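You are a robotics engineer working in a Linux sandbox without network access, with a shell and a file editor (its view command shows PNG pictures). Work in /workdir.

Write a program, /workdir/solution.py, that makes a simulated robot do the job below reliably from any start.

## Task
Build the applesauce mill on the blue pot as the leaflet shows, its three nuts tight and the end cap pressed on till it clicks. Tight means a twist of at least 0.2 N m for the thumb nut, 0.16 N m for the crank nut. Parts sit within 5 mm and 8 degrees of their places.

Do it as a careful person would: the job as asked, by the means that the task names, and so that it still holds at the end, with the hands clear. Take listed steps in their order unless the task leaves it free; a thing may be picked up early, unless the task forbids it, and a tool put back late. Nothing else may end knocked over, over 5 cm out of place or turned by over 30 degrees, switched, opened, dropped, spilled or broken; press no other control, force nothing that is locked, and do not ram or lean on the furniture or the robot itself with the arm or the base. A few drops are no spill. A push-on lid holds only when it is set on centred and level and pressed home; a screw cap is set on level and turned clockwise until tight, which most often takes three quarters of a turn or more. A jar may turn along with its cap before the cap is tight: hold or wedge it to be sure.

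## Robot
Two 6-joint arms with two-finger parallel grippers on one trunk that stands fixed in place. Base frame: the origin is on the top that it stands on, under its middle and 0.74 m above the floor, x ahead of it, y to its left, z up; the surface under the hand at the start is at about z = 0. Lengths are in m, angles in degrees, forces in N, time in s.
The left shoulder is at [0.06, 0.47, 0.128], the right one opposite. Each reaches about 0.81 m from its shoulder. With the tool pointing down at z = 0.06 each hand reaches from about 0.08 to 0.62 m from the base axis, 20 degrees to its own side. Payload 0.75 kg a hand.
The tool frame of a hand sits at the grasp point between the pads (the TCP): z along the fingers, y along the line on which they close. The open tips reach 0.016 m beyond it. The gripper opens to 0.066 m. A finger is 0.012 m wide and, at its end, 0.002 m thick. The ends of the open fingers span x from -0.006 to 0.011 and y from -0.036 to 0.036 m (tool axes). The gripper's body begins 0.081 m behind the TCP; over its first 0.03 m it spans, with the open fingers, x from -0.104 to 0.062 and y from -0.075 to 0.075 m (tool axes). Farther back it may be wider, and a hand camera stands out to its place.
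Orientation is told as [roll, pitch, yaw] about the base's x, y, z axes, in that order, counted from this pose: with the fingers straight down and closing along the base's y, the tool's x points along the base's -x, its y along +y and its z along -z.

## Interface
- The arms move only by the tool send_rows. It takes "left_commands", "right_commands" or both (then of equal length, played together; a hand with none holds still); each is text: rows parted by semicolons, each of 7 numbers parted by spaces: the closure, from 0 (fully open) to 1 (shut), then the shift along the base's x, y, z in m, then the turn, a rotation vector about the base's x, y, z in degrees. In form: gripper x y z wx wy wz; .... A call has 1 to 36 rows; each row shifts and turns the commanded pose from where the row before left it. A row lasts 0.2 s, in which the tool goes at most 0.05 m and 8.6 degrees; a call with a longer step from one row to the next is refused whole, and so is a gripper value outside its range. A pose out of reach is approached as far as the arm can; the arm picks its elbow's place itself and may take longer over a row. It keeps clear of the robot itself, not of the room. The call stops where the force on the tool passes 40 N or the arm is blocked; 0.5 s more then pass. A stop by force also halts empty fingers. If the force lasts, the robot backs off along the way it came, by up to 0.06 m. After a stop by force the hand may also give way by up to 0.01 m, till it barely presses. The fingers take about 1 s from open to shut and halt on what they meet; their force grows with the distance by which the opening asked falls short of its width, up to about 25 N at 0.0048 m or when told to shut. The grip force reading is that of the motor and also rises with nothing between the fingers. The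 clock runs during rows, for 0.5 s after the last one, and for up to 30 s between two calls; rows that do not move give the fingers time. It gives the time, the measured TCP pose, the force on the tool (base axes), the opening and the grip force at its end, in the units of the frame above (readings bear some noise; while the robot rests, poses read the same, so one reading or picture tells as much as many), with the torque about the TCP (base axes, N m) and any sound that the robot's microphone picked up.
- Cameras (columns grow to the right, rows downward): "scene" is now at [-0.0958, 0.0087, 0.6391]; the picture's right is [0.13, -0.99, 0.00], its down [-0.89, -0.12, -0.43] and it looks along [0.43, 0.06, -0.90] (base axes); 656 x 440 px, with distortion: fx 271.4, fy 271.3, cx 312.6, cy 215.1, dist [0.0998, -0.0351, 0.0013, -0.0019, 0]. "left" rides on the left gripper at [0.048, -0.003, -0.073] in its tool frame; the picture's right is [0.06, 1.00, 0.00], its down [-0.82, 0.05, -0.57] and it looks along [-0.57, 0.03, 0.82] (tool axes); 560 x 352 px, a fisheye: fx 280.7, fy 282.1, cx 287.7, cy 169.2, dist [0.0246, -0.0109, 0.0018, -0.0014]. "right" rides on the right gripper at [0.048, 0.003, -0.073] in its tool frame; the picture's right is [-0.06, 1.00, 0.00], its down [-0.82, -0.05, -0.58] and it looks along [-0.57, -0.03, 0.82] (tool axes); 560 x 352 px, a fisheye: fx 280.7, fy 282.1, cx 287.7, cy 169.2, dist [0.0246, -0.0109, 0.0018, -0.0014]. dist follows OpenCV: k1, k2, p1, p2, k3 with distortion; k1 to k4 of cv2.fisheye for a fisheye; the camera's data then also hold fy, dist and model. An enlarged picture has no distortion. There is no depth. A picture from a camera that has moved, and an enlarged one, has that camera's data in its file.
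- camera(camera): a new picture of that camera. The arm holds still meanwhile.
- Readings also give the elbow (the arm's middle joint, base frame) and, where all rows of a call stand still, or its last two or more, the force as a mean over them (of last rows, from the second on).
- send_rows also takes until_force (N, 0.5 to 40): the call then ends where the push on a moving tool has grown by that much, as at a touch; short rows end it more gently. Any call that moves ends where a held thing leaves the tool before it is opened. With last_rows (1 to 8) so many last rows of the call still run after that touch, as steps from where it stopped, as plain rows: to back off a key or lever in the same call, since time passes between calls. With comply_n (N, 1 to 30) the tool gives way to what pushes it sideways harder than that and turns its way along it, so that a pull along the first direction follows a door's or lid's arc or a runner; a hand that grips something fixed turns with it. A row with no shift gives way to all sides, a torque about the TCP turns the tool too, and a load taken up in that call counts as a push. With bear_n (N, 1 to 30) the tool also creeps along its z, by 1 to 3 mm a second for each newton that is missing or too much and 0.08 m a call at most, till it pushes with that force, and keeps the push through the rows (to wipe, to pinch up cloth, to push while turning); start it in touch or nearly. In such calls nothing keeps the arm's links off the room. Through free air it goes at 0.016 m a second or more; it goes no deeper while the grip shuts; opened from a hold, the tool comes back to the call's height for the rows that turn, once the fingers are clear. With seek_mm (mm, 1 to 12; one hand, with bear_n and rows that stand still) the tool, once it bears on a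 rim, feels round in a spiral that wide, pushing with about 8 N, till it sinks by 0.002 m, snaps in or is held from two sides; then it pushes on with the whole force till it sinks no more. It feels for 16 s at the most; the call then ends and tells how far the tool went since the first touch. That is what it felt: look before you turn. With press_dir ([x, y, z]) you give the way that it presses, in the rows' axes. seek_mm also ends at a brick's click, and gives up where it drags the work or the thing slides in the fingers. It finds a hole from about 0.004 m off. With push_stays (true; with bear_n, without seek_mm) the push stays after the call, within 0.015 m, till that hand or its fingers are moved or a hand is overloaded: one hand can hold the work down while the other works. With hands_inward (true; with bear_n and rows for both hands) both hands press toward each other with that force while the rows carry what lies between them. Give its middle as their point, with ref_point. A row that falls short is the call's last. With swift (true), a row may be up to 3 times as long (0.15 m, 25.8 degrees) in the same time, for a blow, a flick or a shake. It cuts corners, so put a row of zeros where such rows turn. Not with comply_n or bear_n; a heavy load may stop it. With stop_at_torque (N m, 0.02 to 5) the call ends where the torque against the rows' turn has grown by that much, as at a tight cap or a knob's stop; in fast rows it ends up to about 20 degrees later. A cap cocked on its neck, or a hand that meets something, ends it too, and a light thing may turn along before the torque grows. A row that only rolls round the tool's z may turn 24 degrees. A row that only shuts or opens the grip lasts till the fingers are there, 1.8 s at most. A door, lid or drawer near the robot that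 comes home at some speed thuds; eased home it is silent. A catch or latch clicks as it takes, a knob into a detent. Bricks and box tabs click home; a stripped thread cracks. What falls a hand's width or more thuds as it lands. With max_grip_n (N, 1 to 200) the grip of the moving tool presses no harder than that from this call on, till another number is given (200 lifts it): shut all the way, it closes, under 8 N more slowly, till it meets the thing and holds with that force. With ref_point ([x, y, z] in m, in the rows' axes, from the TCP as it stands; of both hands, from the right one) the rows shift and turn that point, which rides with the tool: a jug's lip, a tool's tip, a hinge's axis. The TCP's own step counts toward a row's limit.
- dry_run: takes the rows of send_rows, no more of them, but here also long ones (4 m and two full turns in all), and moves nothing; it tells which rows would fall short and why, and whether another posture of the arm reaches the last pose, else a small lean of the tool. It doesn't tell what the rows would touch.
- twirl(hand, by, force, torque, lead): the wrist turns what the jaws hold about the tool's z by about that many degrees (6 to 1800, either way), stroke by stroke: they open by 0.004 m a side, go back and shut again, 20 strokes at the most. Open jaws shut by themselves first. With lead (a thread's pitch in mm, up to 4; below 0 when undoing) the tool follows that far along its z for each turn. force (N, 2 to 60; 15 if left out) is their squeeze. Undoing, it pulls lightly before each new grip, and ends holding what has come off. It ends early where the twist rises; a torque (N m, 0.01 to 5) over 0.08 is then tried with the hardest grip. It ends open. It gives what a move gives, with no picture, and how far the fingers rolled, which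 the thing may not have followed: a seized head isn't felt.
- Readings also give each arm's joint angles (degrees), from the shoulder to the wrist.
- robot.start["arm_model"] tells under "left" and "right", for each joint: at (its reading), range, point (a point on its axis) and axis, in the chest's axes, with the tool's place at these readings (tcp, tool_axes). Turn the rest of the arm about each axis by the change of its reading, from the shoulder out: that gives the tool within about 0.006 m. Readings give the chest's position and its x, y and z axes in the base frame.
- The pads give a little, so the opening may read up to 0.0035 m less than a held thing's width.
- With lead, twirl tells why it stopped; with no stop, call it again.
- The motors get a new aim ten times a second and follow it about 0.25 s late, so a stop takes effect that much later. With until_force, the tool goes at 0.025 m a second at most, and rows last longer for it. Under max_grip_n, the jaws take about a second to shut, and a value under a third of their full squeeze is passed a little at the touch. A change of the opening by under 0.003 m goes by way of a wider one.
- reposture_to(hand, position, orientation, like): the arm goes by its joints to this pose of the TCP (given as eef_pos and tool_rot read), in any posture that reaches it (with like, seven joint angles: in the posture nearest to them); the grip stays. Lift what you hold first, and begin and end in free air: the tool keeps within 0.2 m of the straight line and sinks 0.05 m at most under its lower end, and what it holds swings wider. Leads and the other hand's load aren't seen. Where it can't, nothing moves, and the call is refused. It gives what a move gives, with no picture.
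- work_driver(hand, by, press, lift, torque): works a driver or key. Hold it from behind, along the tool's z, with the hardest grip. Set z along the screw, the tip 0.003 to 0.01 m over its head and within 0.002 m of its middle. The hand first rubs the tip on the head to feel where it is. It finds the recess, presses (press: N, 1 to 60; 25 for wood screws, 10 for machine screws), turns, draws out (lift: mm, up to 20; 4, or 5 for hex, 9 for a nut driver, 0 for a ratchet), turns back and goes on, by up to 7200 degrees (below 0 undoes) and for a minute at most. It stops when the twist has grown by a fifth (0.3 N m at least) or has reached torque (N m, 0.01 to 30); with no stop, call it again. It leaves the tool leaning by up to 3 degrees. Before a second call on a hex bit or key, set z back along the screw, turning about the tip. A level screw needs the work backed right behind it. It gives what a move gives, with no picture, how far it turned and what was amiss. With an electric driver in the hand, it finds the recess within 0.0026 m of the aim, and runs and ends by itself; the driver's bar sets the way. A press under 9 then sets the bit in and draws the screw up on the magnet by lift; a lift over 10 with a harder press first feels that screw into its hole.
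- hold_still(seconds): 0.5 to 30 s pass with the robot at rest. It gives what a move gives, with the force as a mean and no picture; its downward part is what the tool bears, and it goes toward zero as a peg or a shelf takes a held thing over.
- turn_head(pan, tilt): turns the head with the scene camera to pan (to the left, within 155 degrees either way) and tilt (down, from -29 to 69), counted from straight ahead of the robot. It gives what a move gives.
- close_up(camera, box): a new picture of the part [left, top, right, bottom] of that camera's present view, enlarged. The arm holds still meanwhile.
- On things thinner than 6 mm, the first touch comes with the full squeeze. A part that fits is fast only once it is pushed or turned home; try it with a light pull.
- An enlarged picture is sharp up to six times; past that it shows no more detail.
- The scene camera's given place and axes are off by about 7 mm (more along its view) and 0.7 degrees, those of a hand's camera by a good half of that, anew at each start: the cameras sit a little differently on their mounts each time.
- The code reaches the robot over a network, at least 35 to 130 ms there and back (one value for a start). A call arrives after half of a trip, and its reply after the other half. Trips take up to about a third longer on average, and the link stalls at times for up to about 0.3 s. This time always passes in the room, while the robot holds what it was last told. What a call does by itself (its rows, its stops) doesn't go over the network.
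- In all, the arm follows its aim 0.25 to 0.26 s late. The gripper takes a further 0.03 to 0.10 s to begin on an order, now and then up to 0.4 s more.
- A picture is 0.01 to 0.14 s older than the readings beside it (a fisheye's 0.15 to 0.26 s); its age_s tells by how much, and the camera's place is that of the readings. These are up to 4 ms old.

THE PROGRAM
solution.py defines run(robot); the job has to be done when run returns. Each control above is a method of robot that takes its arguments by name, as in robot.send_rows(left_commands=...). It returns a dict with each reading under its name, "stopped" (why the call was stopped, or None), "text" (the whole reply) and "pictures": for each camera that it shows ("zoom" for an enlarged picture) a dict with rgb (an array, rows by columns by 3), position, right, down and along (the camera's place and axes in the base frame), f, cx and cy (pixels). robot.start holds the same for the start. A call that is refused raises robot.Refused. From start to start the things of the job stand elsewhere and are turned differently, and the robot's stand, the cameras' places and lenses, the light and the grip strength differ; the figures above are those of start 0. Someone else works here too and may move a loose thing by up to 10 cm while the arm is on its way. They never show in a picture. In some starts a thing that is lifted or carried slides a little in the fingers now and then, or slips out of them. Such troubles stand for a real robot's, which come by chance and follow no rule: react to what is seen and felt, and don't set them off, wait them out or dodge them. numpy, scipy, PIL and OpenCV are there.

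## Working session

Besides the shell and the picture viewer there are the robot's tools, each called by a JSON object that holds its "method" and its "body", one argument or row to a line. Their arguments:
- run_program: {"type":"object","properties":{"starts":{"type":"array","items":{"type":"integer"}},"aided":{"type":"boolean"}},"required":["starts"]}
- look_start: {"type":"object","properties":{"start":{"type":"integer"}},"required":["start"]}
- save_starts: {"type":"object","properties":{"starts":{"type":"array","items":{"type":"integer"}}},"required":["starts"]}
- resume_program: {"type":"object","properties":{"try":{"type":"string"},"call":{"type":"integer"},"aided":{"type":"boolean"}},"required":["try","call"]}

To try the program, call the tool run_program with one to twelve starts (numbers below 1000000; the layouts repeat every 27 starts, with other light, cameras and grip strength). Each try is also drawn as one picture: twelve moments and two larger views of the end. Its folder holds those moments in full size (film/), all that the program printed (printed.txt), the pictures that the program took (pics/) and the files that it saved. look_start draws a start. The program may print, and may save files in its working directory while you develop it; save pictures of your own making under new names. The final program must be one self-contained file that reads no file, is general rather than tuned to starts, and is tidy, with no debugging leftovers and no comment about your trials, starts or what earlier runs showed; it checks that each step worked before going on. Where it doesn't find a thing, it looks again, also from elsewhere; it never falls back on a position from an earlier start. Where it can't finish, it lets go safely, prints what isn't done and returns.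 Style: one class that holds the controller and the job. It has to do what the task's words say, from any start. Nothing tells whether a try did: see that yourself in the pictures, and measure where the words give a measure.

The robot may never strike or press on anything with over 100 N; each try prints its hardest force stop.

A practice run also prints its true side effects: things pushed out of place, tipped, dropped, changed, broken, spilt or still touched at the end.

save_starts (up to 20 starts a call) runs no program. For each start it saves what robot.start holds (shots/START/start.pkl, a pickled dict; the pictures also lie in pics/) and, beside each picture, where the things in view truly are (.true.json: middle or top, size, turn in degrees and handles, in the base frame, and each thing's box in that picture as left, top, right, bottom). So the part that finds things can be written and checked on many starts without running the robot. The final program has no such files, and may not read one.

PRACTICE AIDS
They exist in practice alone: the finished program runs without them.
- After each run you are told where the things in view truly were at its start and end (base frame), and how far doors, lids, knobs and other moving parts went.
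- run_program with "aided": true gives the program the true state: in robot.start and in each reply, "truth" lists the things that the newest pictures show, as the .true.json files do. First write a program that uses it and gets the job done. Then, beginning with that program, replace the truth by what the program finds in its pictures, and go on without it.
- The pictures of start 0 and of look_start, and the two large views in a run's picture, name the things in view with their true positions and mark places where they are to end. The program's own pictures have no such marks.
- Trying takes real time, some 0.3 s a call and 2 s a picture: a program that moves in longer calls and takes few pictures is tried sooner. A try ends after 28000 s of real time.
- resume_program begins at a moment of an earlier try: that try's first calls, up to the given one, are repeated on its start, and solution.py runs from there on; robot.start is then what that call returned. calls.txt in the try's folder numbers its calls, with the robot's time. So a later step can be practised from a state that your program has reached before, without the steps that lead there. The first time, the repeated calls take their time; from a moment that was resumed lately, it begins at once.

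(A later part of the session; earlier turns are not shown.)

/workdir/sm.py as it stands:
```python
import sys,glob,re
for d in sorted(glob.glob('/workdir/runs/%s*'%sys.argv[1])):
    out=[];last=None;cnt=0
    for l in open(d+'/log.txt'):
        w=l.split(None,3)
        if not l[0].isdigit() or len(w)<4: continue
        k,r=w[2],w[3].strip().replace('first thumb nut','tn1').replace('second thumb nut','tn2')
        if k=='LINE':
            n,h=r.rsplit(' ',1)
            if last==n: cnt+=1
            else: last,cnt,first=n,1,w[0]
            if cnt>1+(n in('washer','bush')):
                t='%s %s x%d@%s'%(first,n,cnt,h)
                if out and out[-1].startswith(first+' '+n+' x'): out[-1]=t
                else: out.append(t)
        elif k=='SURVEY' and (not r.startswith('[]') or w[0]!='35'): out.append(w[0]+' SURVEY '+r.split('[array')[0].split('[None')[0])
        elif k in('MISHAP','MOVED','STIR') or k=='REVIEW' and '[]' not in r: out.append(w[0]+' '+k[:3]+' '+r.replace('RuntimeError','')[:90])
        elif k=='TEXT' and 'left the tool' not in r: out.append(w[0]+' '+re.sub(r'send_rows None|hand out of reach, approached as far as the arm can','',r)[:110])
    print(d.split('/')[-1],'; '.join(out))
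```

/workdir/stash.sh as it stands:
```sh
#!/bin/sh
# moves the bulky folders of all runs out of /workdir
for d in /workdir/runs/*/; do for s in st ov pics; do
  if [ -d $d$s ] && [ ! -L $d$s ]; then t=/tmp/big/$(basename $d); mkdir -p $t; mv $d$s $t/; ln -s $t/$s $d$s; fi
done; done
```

{"method": "run_program", "body": {
  "starts": [335,336,337,339,340,341,342,343,344,345,346,347],
  "aided": true
}}

```text
start 335: the program ran to its end; ended at 808 s after 404 calls; force stops 0; side effects: none; picture: runs/045_start335/film.png
truly, at the start (base frame, m): enamel pot middle [0.364, 0.126, 0.04], turned -89.0 degrees; pot collar middle [0.27, -0.112, 0.009], turned -91.0 degrees; mill bowl middle [0.428, 0.424, 0.051], turned -82.0 degrees; sieve disc middle [0.2, 0.371, 0.011], turned -161.0 degrees; spindle middle [0.538, -0.277, 0.06], turned -95.0 degrees; sweep paddle middle [0.159, -0.267, 0.02], turned -1.0 degrees; spring middle [0.2, -0.341, 0.012], turned 49.0 degrees; thrust washer middle [0.206, 0.126, 0.004], turned -3.0 degrees; bridge bar middle [0.443, -0.12, 0.005], turned -89.0 degrees; bearing bush middle [0.218, 0.532, 0.009], turned 138.0 degrees; crank middle [0.504, -0.015, 0.025], turned 67.0 degrees; wooden grip middle [0.563, -0.117, 0.016], turned 100.0 degrees; thumb nut middle [0.233, 0.196, 0.007], turned -116.0 degrees; thumb nut middle [0.428, 0.265, 0.007], turned 1.0 degrees; crank nut middle [0.508, 0.118, 0.008], turned -147.0 degrees; end cap middle [0.397, -0.256, 0.008], turned -53.0 degrees
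truly, at the end (base frame, m):

start 336: the simulator could not run this start; take another

start 337: the program ran to its end; ended at 697 s after 349 calls; force stops 0; side effects: none; picture: runs/045_start337/film.png
truly, at the start (base frame, m): enamel pot middle [0.257, 0.079, 0.04], turned -90.0 degrees; pot collar middle [0.266, -0.145, 0.009], turned -90.0 degrees; mill bowl middle [0.377, 0.357, 0.051], turned -89.0 degrees; sieve disc middle [0.13, 0.311, 0.011], turned -54.0 degrees; spindle middle [0.393, -0.315, 0.06], turned -82.0 degrees; sweep paddle middle [0.258, -0.33, 0.02], turned -66.0 degrees; spring middle [0.439, -0.417, 0.012], turned -63.0 degrees; thrust washer middle [0.263, 0.244, 0.004], turned -171.0 degrees; bridge bar middle [0.39, -0.162, 0.005], turned -93.0 degrees; bearing bush middle [0.099, 0.019, 0.009], turned 93.0 degrees; crank middle [0.418, 0.039, 0.025], turned 78.0 degrees; wooden grip middle [0.447, -0.184, 0.016], turned 34.0 degrees; thumb nut middle [0.237, 0.472, 0.007], turned -77.0 degrees; thumb nut middle [0.239, 0.364, 0.007], turned 134.0 degrees; crank nut middle [0.538, -0.217, 0.008], turned 96.0 degrees; end cap middle [0.467, -0.329, 0.008], turned -108.0 degrees
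truly, at the end (base frame, m): enamel pot middle [0.257, 0.079, 0.04], turned -90.0 degrees; pot collar middle [0.255, 0.078, 0.083], turned -38.0 degrees; mill bowl middle [0.256, 0.077, 0.125], turned -152.0 degrees; sieve disc middle [0.254, 0.076, 0.089], turned -55.0 degrees; spindle middle [0.255, 0.077, 0.139], turned -153.0 degrees; sweep paddle middle [0.258, -0.33, 0.02], turned -66.0 degrees; spring middle [0.172, -0.039, 0.012], turned 179.0 degrees; thrust washer middle [0.263, 0.244, 0.004], turned -171.0 degrees; bridge bar middle [0.39, -0.162, 0.005], turned -93.0 degrees; bearing bush middle [0.099, 0.019, 0.009], turned 93.0 degrees; crank middle [0.418, 0.039, 0.025], turned 78.0 degrees; wooden grip middle [0.444, -0.169, 0.016], turned 32.0 degrees; thumb nut middle [0.237, 0.472, 0.007], turned -77.0 degrees; thumb nut middle [0.239, 0.364, 0.007], turned 134.0 degrees; crank nut middle [0.538, -0.217, 0.008], turned 96.0 degrees; end cap middle [0.467, -0.329, 0.008], turned -108.0 degrees

start 339: the program did not end by itself; ended at 128 s after 68 calls; force stops 0; side effects: none; picture: runs/045_start339/film.png
truly, at the start (base frame, m): enamel pot middle [0.385, 0.141, 0.04], turned 159.0 degrees; pot collar middle [0.316, -0.095, 0.009], turned -90.0 degrees; mill bowl middle [0.44, 0.388, 0.051], turned -91.0 degrees; sieve disc middle [0.154, 0.324, 0.011], turned -86.0 degrees; spindle middle [0.533, -0.159, 0.06], turned -120.0 degrees; sweep paddle middle [0.232, -0.26, 0.02], turned -127.0 degrees; spring middle [0.368, -0.293, 0.012], turned -67.0 degrees; thrust washer middle [0.267, 0.384, 0.004], turned 109.0 degrees; bridge bar middle [0.446, -0.11, 0.005], turned -90.0 degrees; bearing bush middle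 [0.204, 0.424, 0.009], turned -41.0 degrees; crank middle [0.168, 0.149, 0.025], turned 3.0 degrees; wooden grip middle [0.497, -0.056, 0.016], turned 101.0 degrees; thumb nut middle [0.22, 0.528, 0.007], turned 111.0 degrees; thumb nut middle [0.274, 0.309, 0.007], turned 85.0 degrees; crank nut middle [0.448, -0.262, 0.008], turned -109.0 degrees; end cap middle [0.407, -0.326, 0.008], turned -97.0 degrees
truly, at the end (base frame, m): enamel pot middle [0.385, 0.141, 0.04], turned 159.0 degrees; pot collar middle [0.316, -0.095, 0.009], turned -90.0 degrees; mill bowl middle [0.44, 0.388, 0.051], turned -91.0 degrees; sieve disc middle [0.154, 0.324, 0.011], turned -86.0 degrees; spindle middle [0.533, -0.159, 0.06], turned -120.0 degrees; sweep paddle middle [0.232, -0.26, 0.02], turned -127.0 degrees; spring middle [0.356, -0.343, 0.008], turned -146.0 degrees; thrust washer middle [0.267, 0.384, 0.004], turned 109.0 degrees; bridge bar middle [0.446, -0.11, 0.005], turned -90.0 degrees; bearing bush middle [0.204, 0.424, 0.009], turned -41.0 degrees; crank middle [0.168, 0.149, 0.025], turned 3.0 degrees; wooden grip middle [0.497, -0.056, 0.016], turned 101.0 degrees; thumb nut middle [0.22, 0.528, 0.007], turned 111.0 degrees; thumb nut middle [0.274, 0.309, 0.007], turned 85.0 degrees; crank nut middle [0.448, -0.262, 0.008], turned -109.0 degrees; end cap middle [0.407, -0.326, 0.008], turned -97.0 degrees

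start 340: the simulator could not run this start; take another

start 341: the simulator could not run this start; take another

start 342: the program did not end by itself; ended at 22 s after 20 calls; force stops 0; side effects: none; picture: runs/045_start342/film.png
truly, at the start (base frame, m): enamel pot middle [0.348, 0.163, 0.04], turned -90.0 degrees; pot collar middle [0.277, -0.089, 0.009], turned -88.0 degrees; mill bowl middle [0.443, 0.395, 0.051], turned -90.0 degrees; sieve disc middle [0.139, 0.185, 0.011], turned 16.0 degrees; spindle middle [0.466, -0.288, 0.06], turned -81.0 degrees; sweep paddle middle [0.265, -0.256, 0.02], turned -99.0 degrees; spring middle [0.397, -0.289, 0.012], turned 31.0 degrees; thrust washer middle [0.4, 0.537, 0.004], turned -141.0 degrees; bridge bar middle [0.403, -0.064, 0.005], turned -89.0 degrees; bearing bush middle [0.208, 0.277, 0.009], turned -57.0 degrees; crank middle [0.489, -0.081, 0.025], turned 85.0 degrees; wooden grip middle [0.537, -0.151, 0.016], turned -92.0 degrees; thumb nut middle [0.22, 0.454, 0.007], turned 62.0 degrees; crank nut middle [0.485, 0.056, 0.008], turned -133.0 degrees; end cap middle [0.464, -0.185, 0.008], turned -100.0 degrees; spindle holder middle [0.466, -0.288, 0.01], turned -81.0 degrees
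truly, at the end (base frame, m): enamel pot middle [0.348, 0.163, 0.04], turned -90.0 degrees; pot collar middle [0.277, -0.089, 0.009], turned -88.0 degrees; mill bowl middle [0.443, 0.395, 0.051], turned -90.0 degrees; sieve disc middle [0.139, 0.185, 0.011], turned 16.0 degrees; spindle middle [0.466, -0.288, 0.06], turned -81.0 degrees; sweep paddle middle [0.265, -0.256, 0.02], turned -99.0 degrees; spring middle [0.397, -0.289, 0.012], turned 31.0 degrees; thrust washer middle [0.4, 0.537, 0.004], turned -141.0 degrees; bridge bar middle [0.403, -0.064, 0.005], turned -89.0 degrees; bearing bush middle [0.208, 0.277, 0.009], turned -57.0 degrees; crank middle [0.489, -0.081, 0.025], turned 85.0 degrees; wooden grip middle [0.537, -0.151, 0.016], turned -92.0 degrees; thumb nut middle [0.22, 0.454, 0.007], turned 62.0 degrees; crank nut middle [0.485, 0.056, 0.008], turned -133.0 degrees; end cap middle [0.464, -0.185, 0.008], turned -100.0 degrees; blue pop stick middle [0.274, -0.675, 0.047], turned -90.0 degrees

start 343: the program ran to its end; ended at 846 s after 433 calls; force stops 0; side effects: none; picture: runs/045_start343/film.png
truly, at the start (base frame, m): enamel pot middle [0.334, 0.141, 0.04], turned -91.0 degrees; pot collar middle [0.25, -0.092, 0.009], turned -84.0 degrees; mill bowl middle [0.385, 0.434, 0.051], turned -98.0 degrees; sieve disc middle [0.121, 0.087, 0.011], turned 55.0 degrees; spindle middle [0.548, -0.186, 0.06], turned -90.0 degrees; sweep paddle middle [0.187, -0.282, 0.02], turned 117.0 degrees; spring middle [0.276, -0.325, 0.012], turned -146.0 degrees; thrust washer middle [0.043, 0.277, 0.004], turned 134.0 degrees; bridge bar middle [0.429, -0.116, 0.005], turned -101.0 degrees; bearing bush middle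 [0.191, 0.417, 0.009], turned 74.0 degrees; crank middle [0.527, -0.28, 0.025], turned 166.0 degrees; wooden grip middle [0.403, -0.289, 0.016], turned -84.0 degrees; thumb nut middle [0.249, 0.508, 0.007], turned -120.0 degrees; thumb nut middle [0.249, 0.421, 0.007], turned -114.0 degrees; crank nut middle [0.457, 0.045, 0.008], turned 156.0 degrees; end cap middle [0.407, -0.367, 0.008], turned -22.0 degrees
truly, at the end (base frame, m): enamel pot middle [0.334, 0.14, 0.04], turned -91.0 degrees; pot collar middle [0.334, 0.14, 0.083], turned -38.0 degrees; mill bowl middle [0.334, 0.142, 0.125], turned -139.0 degrees; sieve disc middle [0.335, 0.142, 0.089], turned 95.0 degrees; spindle middle [0.472, -0.195, 0.019], turned -83.0 degrees; sweep paddle middle [0.187, -0.282, 0.02], turned 117.0 degrees; spring middle [0.25, -0.278, 0.008], turned 13.0 degrees; thrust washer middle [0.043, 0.277, 0.004], turned 134.0 degrees; bridge bar middle [0.427, -0.115, 0.005], turned -102.0 degrees; bearing bush middle [0.191, 0.417, 0.009], turned 74.0 degrees; crank middle [0.527, -0.28, 0.025], turned 166.0 degrees; wooden grip middle [0.081, -0.111, 0.016], turned -17.0 degrees; thumb nut middle [0.249, 0.508, 0.007], turned -120.0 degrees; thumb nut middle [0.249, 0.421, 0.007], turned -114.0 degrees; crank nut middle [0.457, 0.045, 0.008], turned 156.0 degrees; end cap middle [0.407, -0.367, 0.008], turned -22.0 degrees

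start 344: the program ran to its end; ended at 528 s after 268 calls; force stops 0; side effects: none; picture: runs/045_start344/film.png
truly, at the start (base frame, m): enamel pot middle [0.377, 0.072, 0.04], turned 92.0 degrees; pot collar middle [0.177, -0.111, 0.009], turned -74.0 degrees; mill bowl middle [0.378, 0.342, 0.051], turned 88.0 degrees; sieve disc middle [0.139, 0.067, 0.011], turned 94.0 degrees; spindle middle [0.584, -0.244, 0.06], turned -96.0 degrees; sweep paddle middle [0.146, -0.318, 0.02], turned -36.0 degrees; spring middle [0.435, -0.404, 0.012], turned -114.0 degrees; thrust washer middle [0.166, 0.197, 0.004], turned 61.0 degrees; bridge bar middle [0.387, -0.193, 0.005], turned -88.0 degrees; bearing bush middle [0.209, 0.37, 0.009], turned 138.0 degrees; crank middle [0.45, -0.106, 0.025], turned -93.0 degrees; wooden grip middle [0.313, -0.382, 0.016], turned -115.0 degrees; thumb nut middle [0.088, 0.234, 0.007], turned 144.0 degrees; thumb nut middle [0.233, 0.192, 0.007], turned -53.0 degrees; crank nut middle [0.46, -0.343, 0.008], turned 142.0 degrees; end cap middle [0.363, -0.367, 0.008], turned -116.0 degrees
truly, at the end (base frame, m): enamel pot middle [0.377, 0.072, 0.04], turned 92.0 degrees; pot collar middle [0.377, 0.072, 0.083], turned -70.0 degrees; mill bowl middle [0.377, 0.073, 0.125], turned 39.0 degrees; sieve disc middle [0.378, 0.072, 0.089], turned 118.0 degrees; spindle middle [0.378, 0.073, 0.139], turned -81.0 degrees; sweep paddle middle [0.146, -0.318, 0.02], turned -36.0 degrees; spring middle [0.432, -0.382, 0.012], turned -114.0 degrees; thrust washer middle [0.166, 0.197, 0.004], turned 61.0 degrees; bridge bar middle [0.387, -0.193, 0.005], turned -88.0 degrees; bearing bush middle [0.209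, 0.37, 0.009], turned 138.0 degrees; crank middle [0.43, -0.058, 0.025], turned -108.0 degrees; wooden grip middle [0.313, -0.382, 0.016], turned -115.0 degrees; thumb nut middle [0.088, 0.234, 0.007], turned 144.0 degrees; thumb nut middle [0.233, 0.192, 0.007], turned -53.0 degrees; crank nut middle [0.46, -0.343, 0.008], turned 142.0 degrees; end cap middle [0.363, -0.367, 0.008], turned -116.0 degrees

start 345: the program ran to its end; ended at 687 s after 340 calls; force stops 0; side effects: none; picture: runs/045_start345/film.png
truly, at the start (base frame, m): enamel pot middle [0.403, 0.091, 0.04], turned -178.0 degrees; pot collar middle [0.316, -0.095, 0.009], turned -90.0 degrees; mill bowl middle [0.443, 0.395, 0.051], turned -90.0 degrees; sieve disc middle [0.265, 0.275, 0.011], turned -113.0 degrees; spindle middle [0.521, -0.274, 0.06], turned -73.0 degrees; sweep paddle middle [0.126, -0.237, 0.02], turned -68.0 degrees; spring middle [0.596, -0.237, 0.012], turned -57.0 degrees; thrust washer middle [0.422, 0.211, 0.004], turned 104.0 degrees; bridge bar middle [0.446, -0.11, 0.005], turned -90.0 degrees; bearing bush middle [0.145, 0.313, 0.009], turned 87.0 degrees; crank middle [0.502, -0.07, 0.025], turned -90.0 degrees; wooden grip middle [0.502, -0.175, 0.016], turned 1.0 degrees; thumb nut middle [0.184, 0.57, 0.007], turned -26.0 degrees; thumb nut middle [0.237, 0.401, 0.007], turned -20.0 degrees; crank nut middle [0.63, -0.169, 0.008], turned -68.0 degrees; end cap middle [0.409, -0.336, 0.008], turned -14.0 degrees
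truly, at the end (base frame, m): enamel pot middle [0.403, 0.091, 0.04], turned -178.0 degrees; pot collar middle [0.403, 0.091, 0.083], turned -27.0 degrees; mill bowl middle [0.402, 0.091, 0.125], turned -138.0 degrees; sieve disc middle [0.404, 0.091, 0.089], turned -116.0 degrees; spindle middle [0.404, 0.091, 0.139], turned 27.0 degrees; sweep paddle middle [0.126, -0.237, 0.02], turned -68.0 degrees; spring middle [0.137, 0.068, 0.012], turned 75.0 degrees; thrust washer middle [0.422, 0.211, 0.004], turned 104.0 degrees; bridge bar middle [0.446, -0.11, 0.005], turned -90.0 degrees; bearing bush middle [0.145, 0.313, 0.009], turned 87.0 degrees; crank middle [0.502, -0.07, 0.025], turned -90.0 degrees; wooden grip middle [0.121, -0.007, 0.016], turned 18.0 degrees; thumb nut middle [0.184, 0.57, 0.007], turned -26.0 degrees; thumb nut middle [0.237, 0.401, 0.007], turned -20.0 degrees; crank nut middle [0.63, -0.169, 0.008], turned -68.0 degrees; end cap middle [0.409, -0.336, 0.008], turned -14.0 degrees

start 346: the program did not end by itself; ended at 71 s after 60 calls; force stops 0; side effects: none; picture: runs/045_start346/film.png
truly, at the start (base frame, m): enamel pot middle [0.338, 0.159, 0.04], turned -96.0 degrees; pot collar middle [0.313, -0.082, 0.009], turned -95.0 degrees; mill bowl middle [0.421, 0.418, 0.051], turned -94.0 degrees; sieve disc middle [0.264, 0.392, 0.011], turned 89.0 degrees; spindle middle [0.488, -0.323, 0.06], turned -98.0 degrees; sweep paddle middle [0.345, -0.282, 0.02], turned -115.0 degrees; spring middle [0.497, -0.175, 0.012], turned 22.0 degrees; thrust washer middle [0.192, 0.51, 0.004], turned 32.0 degrees; bridge bar middle [0.442, -0.11, 0.005], turned -89.0 degrees; bearing bush middle [0.283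, 0.52, 0.009], turned -163.0 degrees; crank middle [0.487, 0.23, 0.025], turned -49.0 degrees; wooden grip middle [0.217, -0.22, 0.016], turned -134.0 degrees; thumb nut middle [0.035, 0.327, 0.007], turned -96.0 degrees; thumb nut middle [0.193, 0.296, 0.007], turned 146.0 degrees; crank nut middle [0.567, -0.258, 0.008], turned 55.0 degrees; end cap middle [0.451, 0.042, 0.008], turned -92.0 degrees
truly, at the end (base frame, m): enamel pot middle [0.338, 0.159, 0.04], turned -96.0 degrees; pot collar middle [0.313, -0.082, 0.009], turned -95.0 degrees; mill bowl middle [0.421, 0.418, 0.051], turned -94.0 degrees; sieve disc middle [0.264, 0.392, 0.011], turned 89.0 degrees; spindle middle [0.488, -0.323, 0.06], turned -98.0 degrees; sweep paddle middle [0.345, -0.282, 0.02], turned -115.0 degrees; spring middle [0.435, -0.211, 0.018], turned -70.0 degrees; thrust washer middle [0.192, 0.51, 0.004], turned 32.0 degrees; bridge bar middle [0.442, -0.11, 0.005], turned -89.0 degrees; bearing bush middle [0.283, 0.52, 0.009], turned -163.0 degrees; crank middle [0.487, 0.23, 0.025], turned -49.0 degrees; wooden grip middle [0.217, -0.22, 0.016], turned -134.0 degrees; thumb nut middle [0.035, 0.327, 0.007], turned -96.0 degrees; thumb nut middle [0.193, 0.296, 0.007], turned 146.0 degrees; crank nut middle [0.567, -0.258, 0.008], turned 55.0 degrees; end cap middle [0.451, 0.042, 0.008], turned -92.0 degrees

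start 347: the simulator could not run this start; take another
```

```bash
cd /workdir; ./stash.sh; cp mill_037.py solution.py; ls; ls runs | tail -20; free -m; df -h . | tail -1
```

```text
__pycache__
an1.py
an2.py
an3.py
an4.py
armerr.py
armerr0.pkl
armerr4.pkl
armfit.py
base.py
build.sh
dev.py
drop.py
e1.py
e2.py
ed.py
ex.py
fing.py
full.py
geo.py
lg.sh
lo.sh
mill.py
mill_037.py
mont.py
ov.py
par.json
pics
plot.py
roll_head.py
runs
shapes.py
shots
sm.py
sm.sh
solution.py
src
src_025
start0
stash.sh
svs.py
t1.py
t2.py
t_col.py
t_gr.py
t_lf.py
t_ortho.py
t_plan.py
t_q.py
t_scan.py
t_shape.py
t_vis.py
v
vis.py
044_start336
044_start337
044_start338
044_start339
044_start340
044_start341
044_start342
044_start343
045_start335
045_start336
045_start337
045_start339
045_start340
045_start341
045_start342
045_start343
045_start344
045_start345
045_start346
045_start347
               total        used        free      shared  buff/cache   available
Mem:            3984         368        2651          13        1199        3616
Swap:              0           0           0
/dev/vda        252G  5.6G   76G   7% /
```

```bash
cd /workdir; python3 sm.py 045 | cut -c1-220 | head -80; for s in 335 339 342 346 336; do echo == $s; ls runs/045_start$s; tail -n 5 runs/045_start$s/log.txt | cut -c1-200; tail -n 5 runs/045_start$s/printed.txt | cut -c1-200; done
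```

```text
045_start335 92 MOV spring [0.168, 0.053, 0.008] [0.139, -0.035, 0.008] 90; 94 MIS ('the spring is not where it was')
045_start336 
045_start337 
045_start339 
045_start340 
045_start341 48 SURVEY [] 
045_start342 
045_start343 71 MIS ('no hand can set the spring upright'); 84 MIS ('no hand can set the spring upright'); 97 MIS ('no hand can set the spring upright'); 109 REV 15s [('spring', array([  5., -22.]))]; 136 REV 12s [('spri
045_start344 207  ['heard: thud']
045_start345 
045_start346 
045_start347 
== 335
calls.txt
film
film.png
log.txt
map.png
moves.pkl
ov
pics
printed.txt
solution.py
st
403 808 TRUE bowl [0.428, 0.424, 0.051] yaw -82.0 tilt 0 [0.0, 0.101] | est [362.8 123.4  73.8] yaw 42.4 tilt 0.2
403 808 TRUE sieve [0.2, 0.371, 0.011] yaw -161.0 tilt 0 [0.0, 0.022] | est [364.7 124.7  77.8] yaw -17.6 tilt 0.2
403 808 TRUE spindle [0.538, -0.277, 0.06] yaw -95.0 tilt 0 [0.005, 0.114] | est [364.7 124.7  83.8] yaw 102.7 tilt 0.3
403 808 RESULT spindle True
404 808 TR end spindle [0.538, -0.277, 0.06] yaw -95.0 tilt 0 [0.365, 0.125] lean 0 top to -81
== 339
calls.txt
film
film.png
log.txt
map.png
moves.pkl
ov
pics
printed.txt
solution.py
st
63 79  PIC 63 scene 
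64 79  PIC 64 scene 
65 79  PIC 65 scene 
66 79  PIC 66 scene 
67 79  PIC 67 scene 
== 342
calls.txt
film
film.png
log.txt
moves.pkl
ov
pics
printed.txt
solution.py
st
15 18  PIC 15 scene 
16 18  PIC 16 scene 
17 18  PIC 17 scene 
18 18  PIC 18 scene 
19 18  PIC 19 scene 
== 346
calls.txt
film
film.png
log.txt
map.png
moves.pkl
ov
pics
printed.txt
solution.py
st
55 71  PIC 55 scene 
56 71  PIC 56 scene 
57 71  PIC 57 scene 
58 71  PIC 58 scene 
59 71  PIC 59 scene 
== 336
log.txt
map.png
moves.pkl
ov
pics
printed.txt
solution.py
st
35 17 SURVEY [] [array([ 0.5 , -0.61]), array([0.51, 0.1 ])] wall 423
35 17 PICK spring right tilt 0
36 56   mv r 16 err [-0.   0.7  1.6] lead [ 0.1  0.8  0.4  0.  -0.1 -0.1] F [0.7, -0.2, 5.4] op 0.066
37 56  PIC 37 right holder q0.79 s1.7 n163; paddle! q0.14 s1.8 n17; spring q0.75 s1.8 n209
38 60   mv r 4 err [-0.6  0.2 -0.1] lead [ 0.1  0.8  0.2  0.   0.1 -0.1] F [1.4, -0.3, 4.5] op 0.032
```

```bash
cd /workdir; cat build.sh; wc -l src/* mill.py; cat stash.sh
```

```text
#!/bin/sh
cd /workdir && cat src/*.py > mill.py && python3 -c "import mill"
   293 src/00_head.py
   116 src/10_filter.py
   343 src/20_vision.py
    87 src/30_motion.py
   188 src/40_plan.py
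   288 src/50_search.py
   680 src/60_job.py
  1995 mill.py
  3990 total
#!/bin/sh
# moves the bulky folders of all runs out of /workdir
for d in /workdir/runs/*/; do for s in st ov pics; do
  if [ -d $d$s ] && [ ! -L $d$s ]; then t=/tmp/big/$(basename $d); mkdir -p $t; mv $d$s $t/; ln -s $t/$s $d$s; fi
done; done
```

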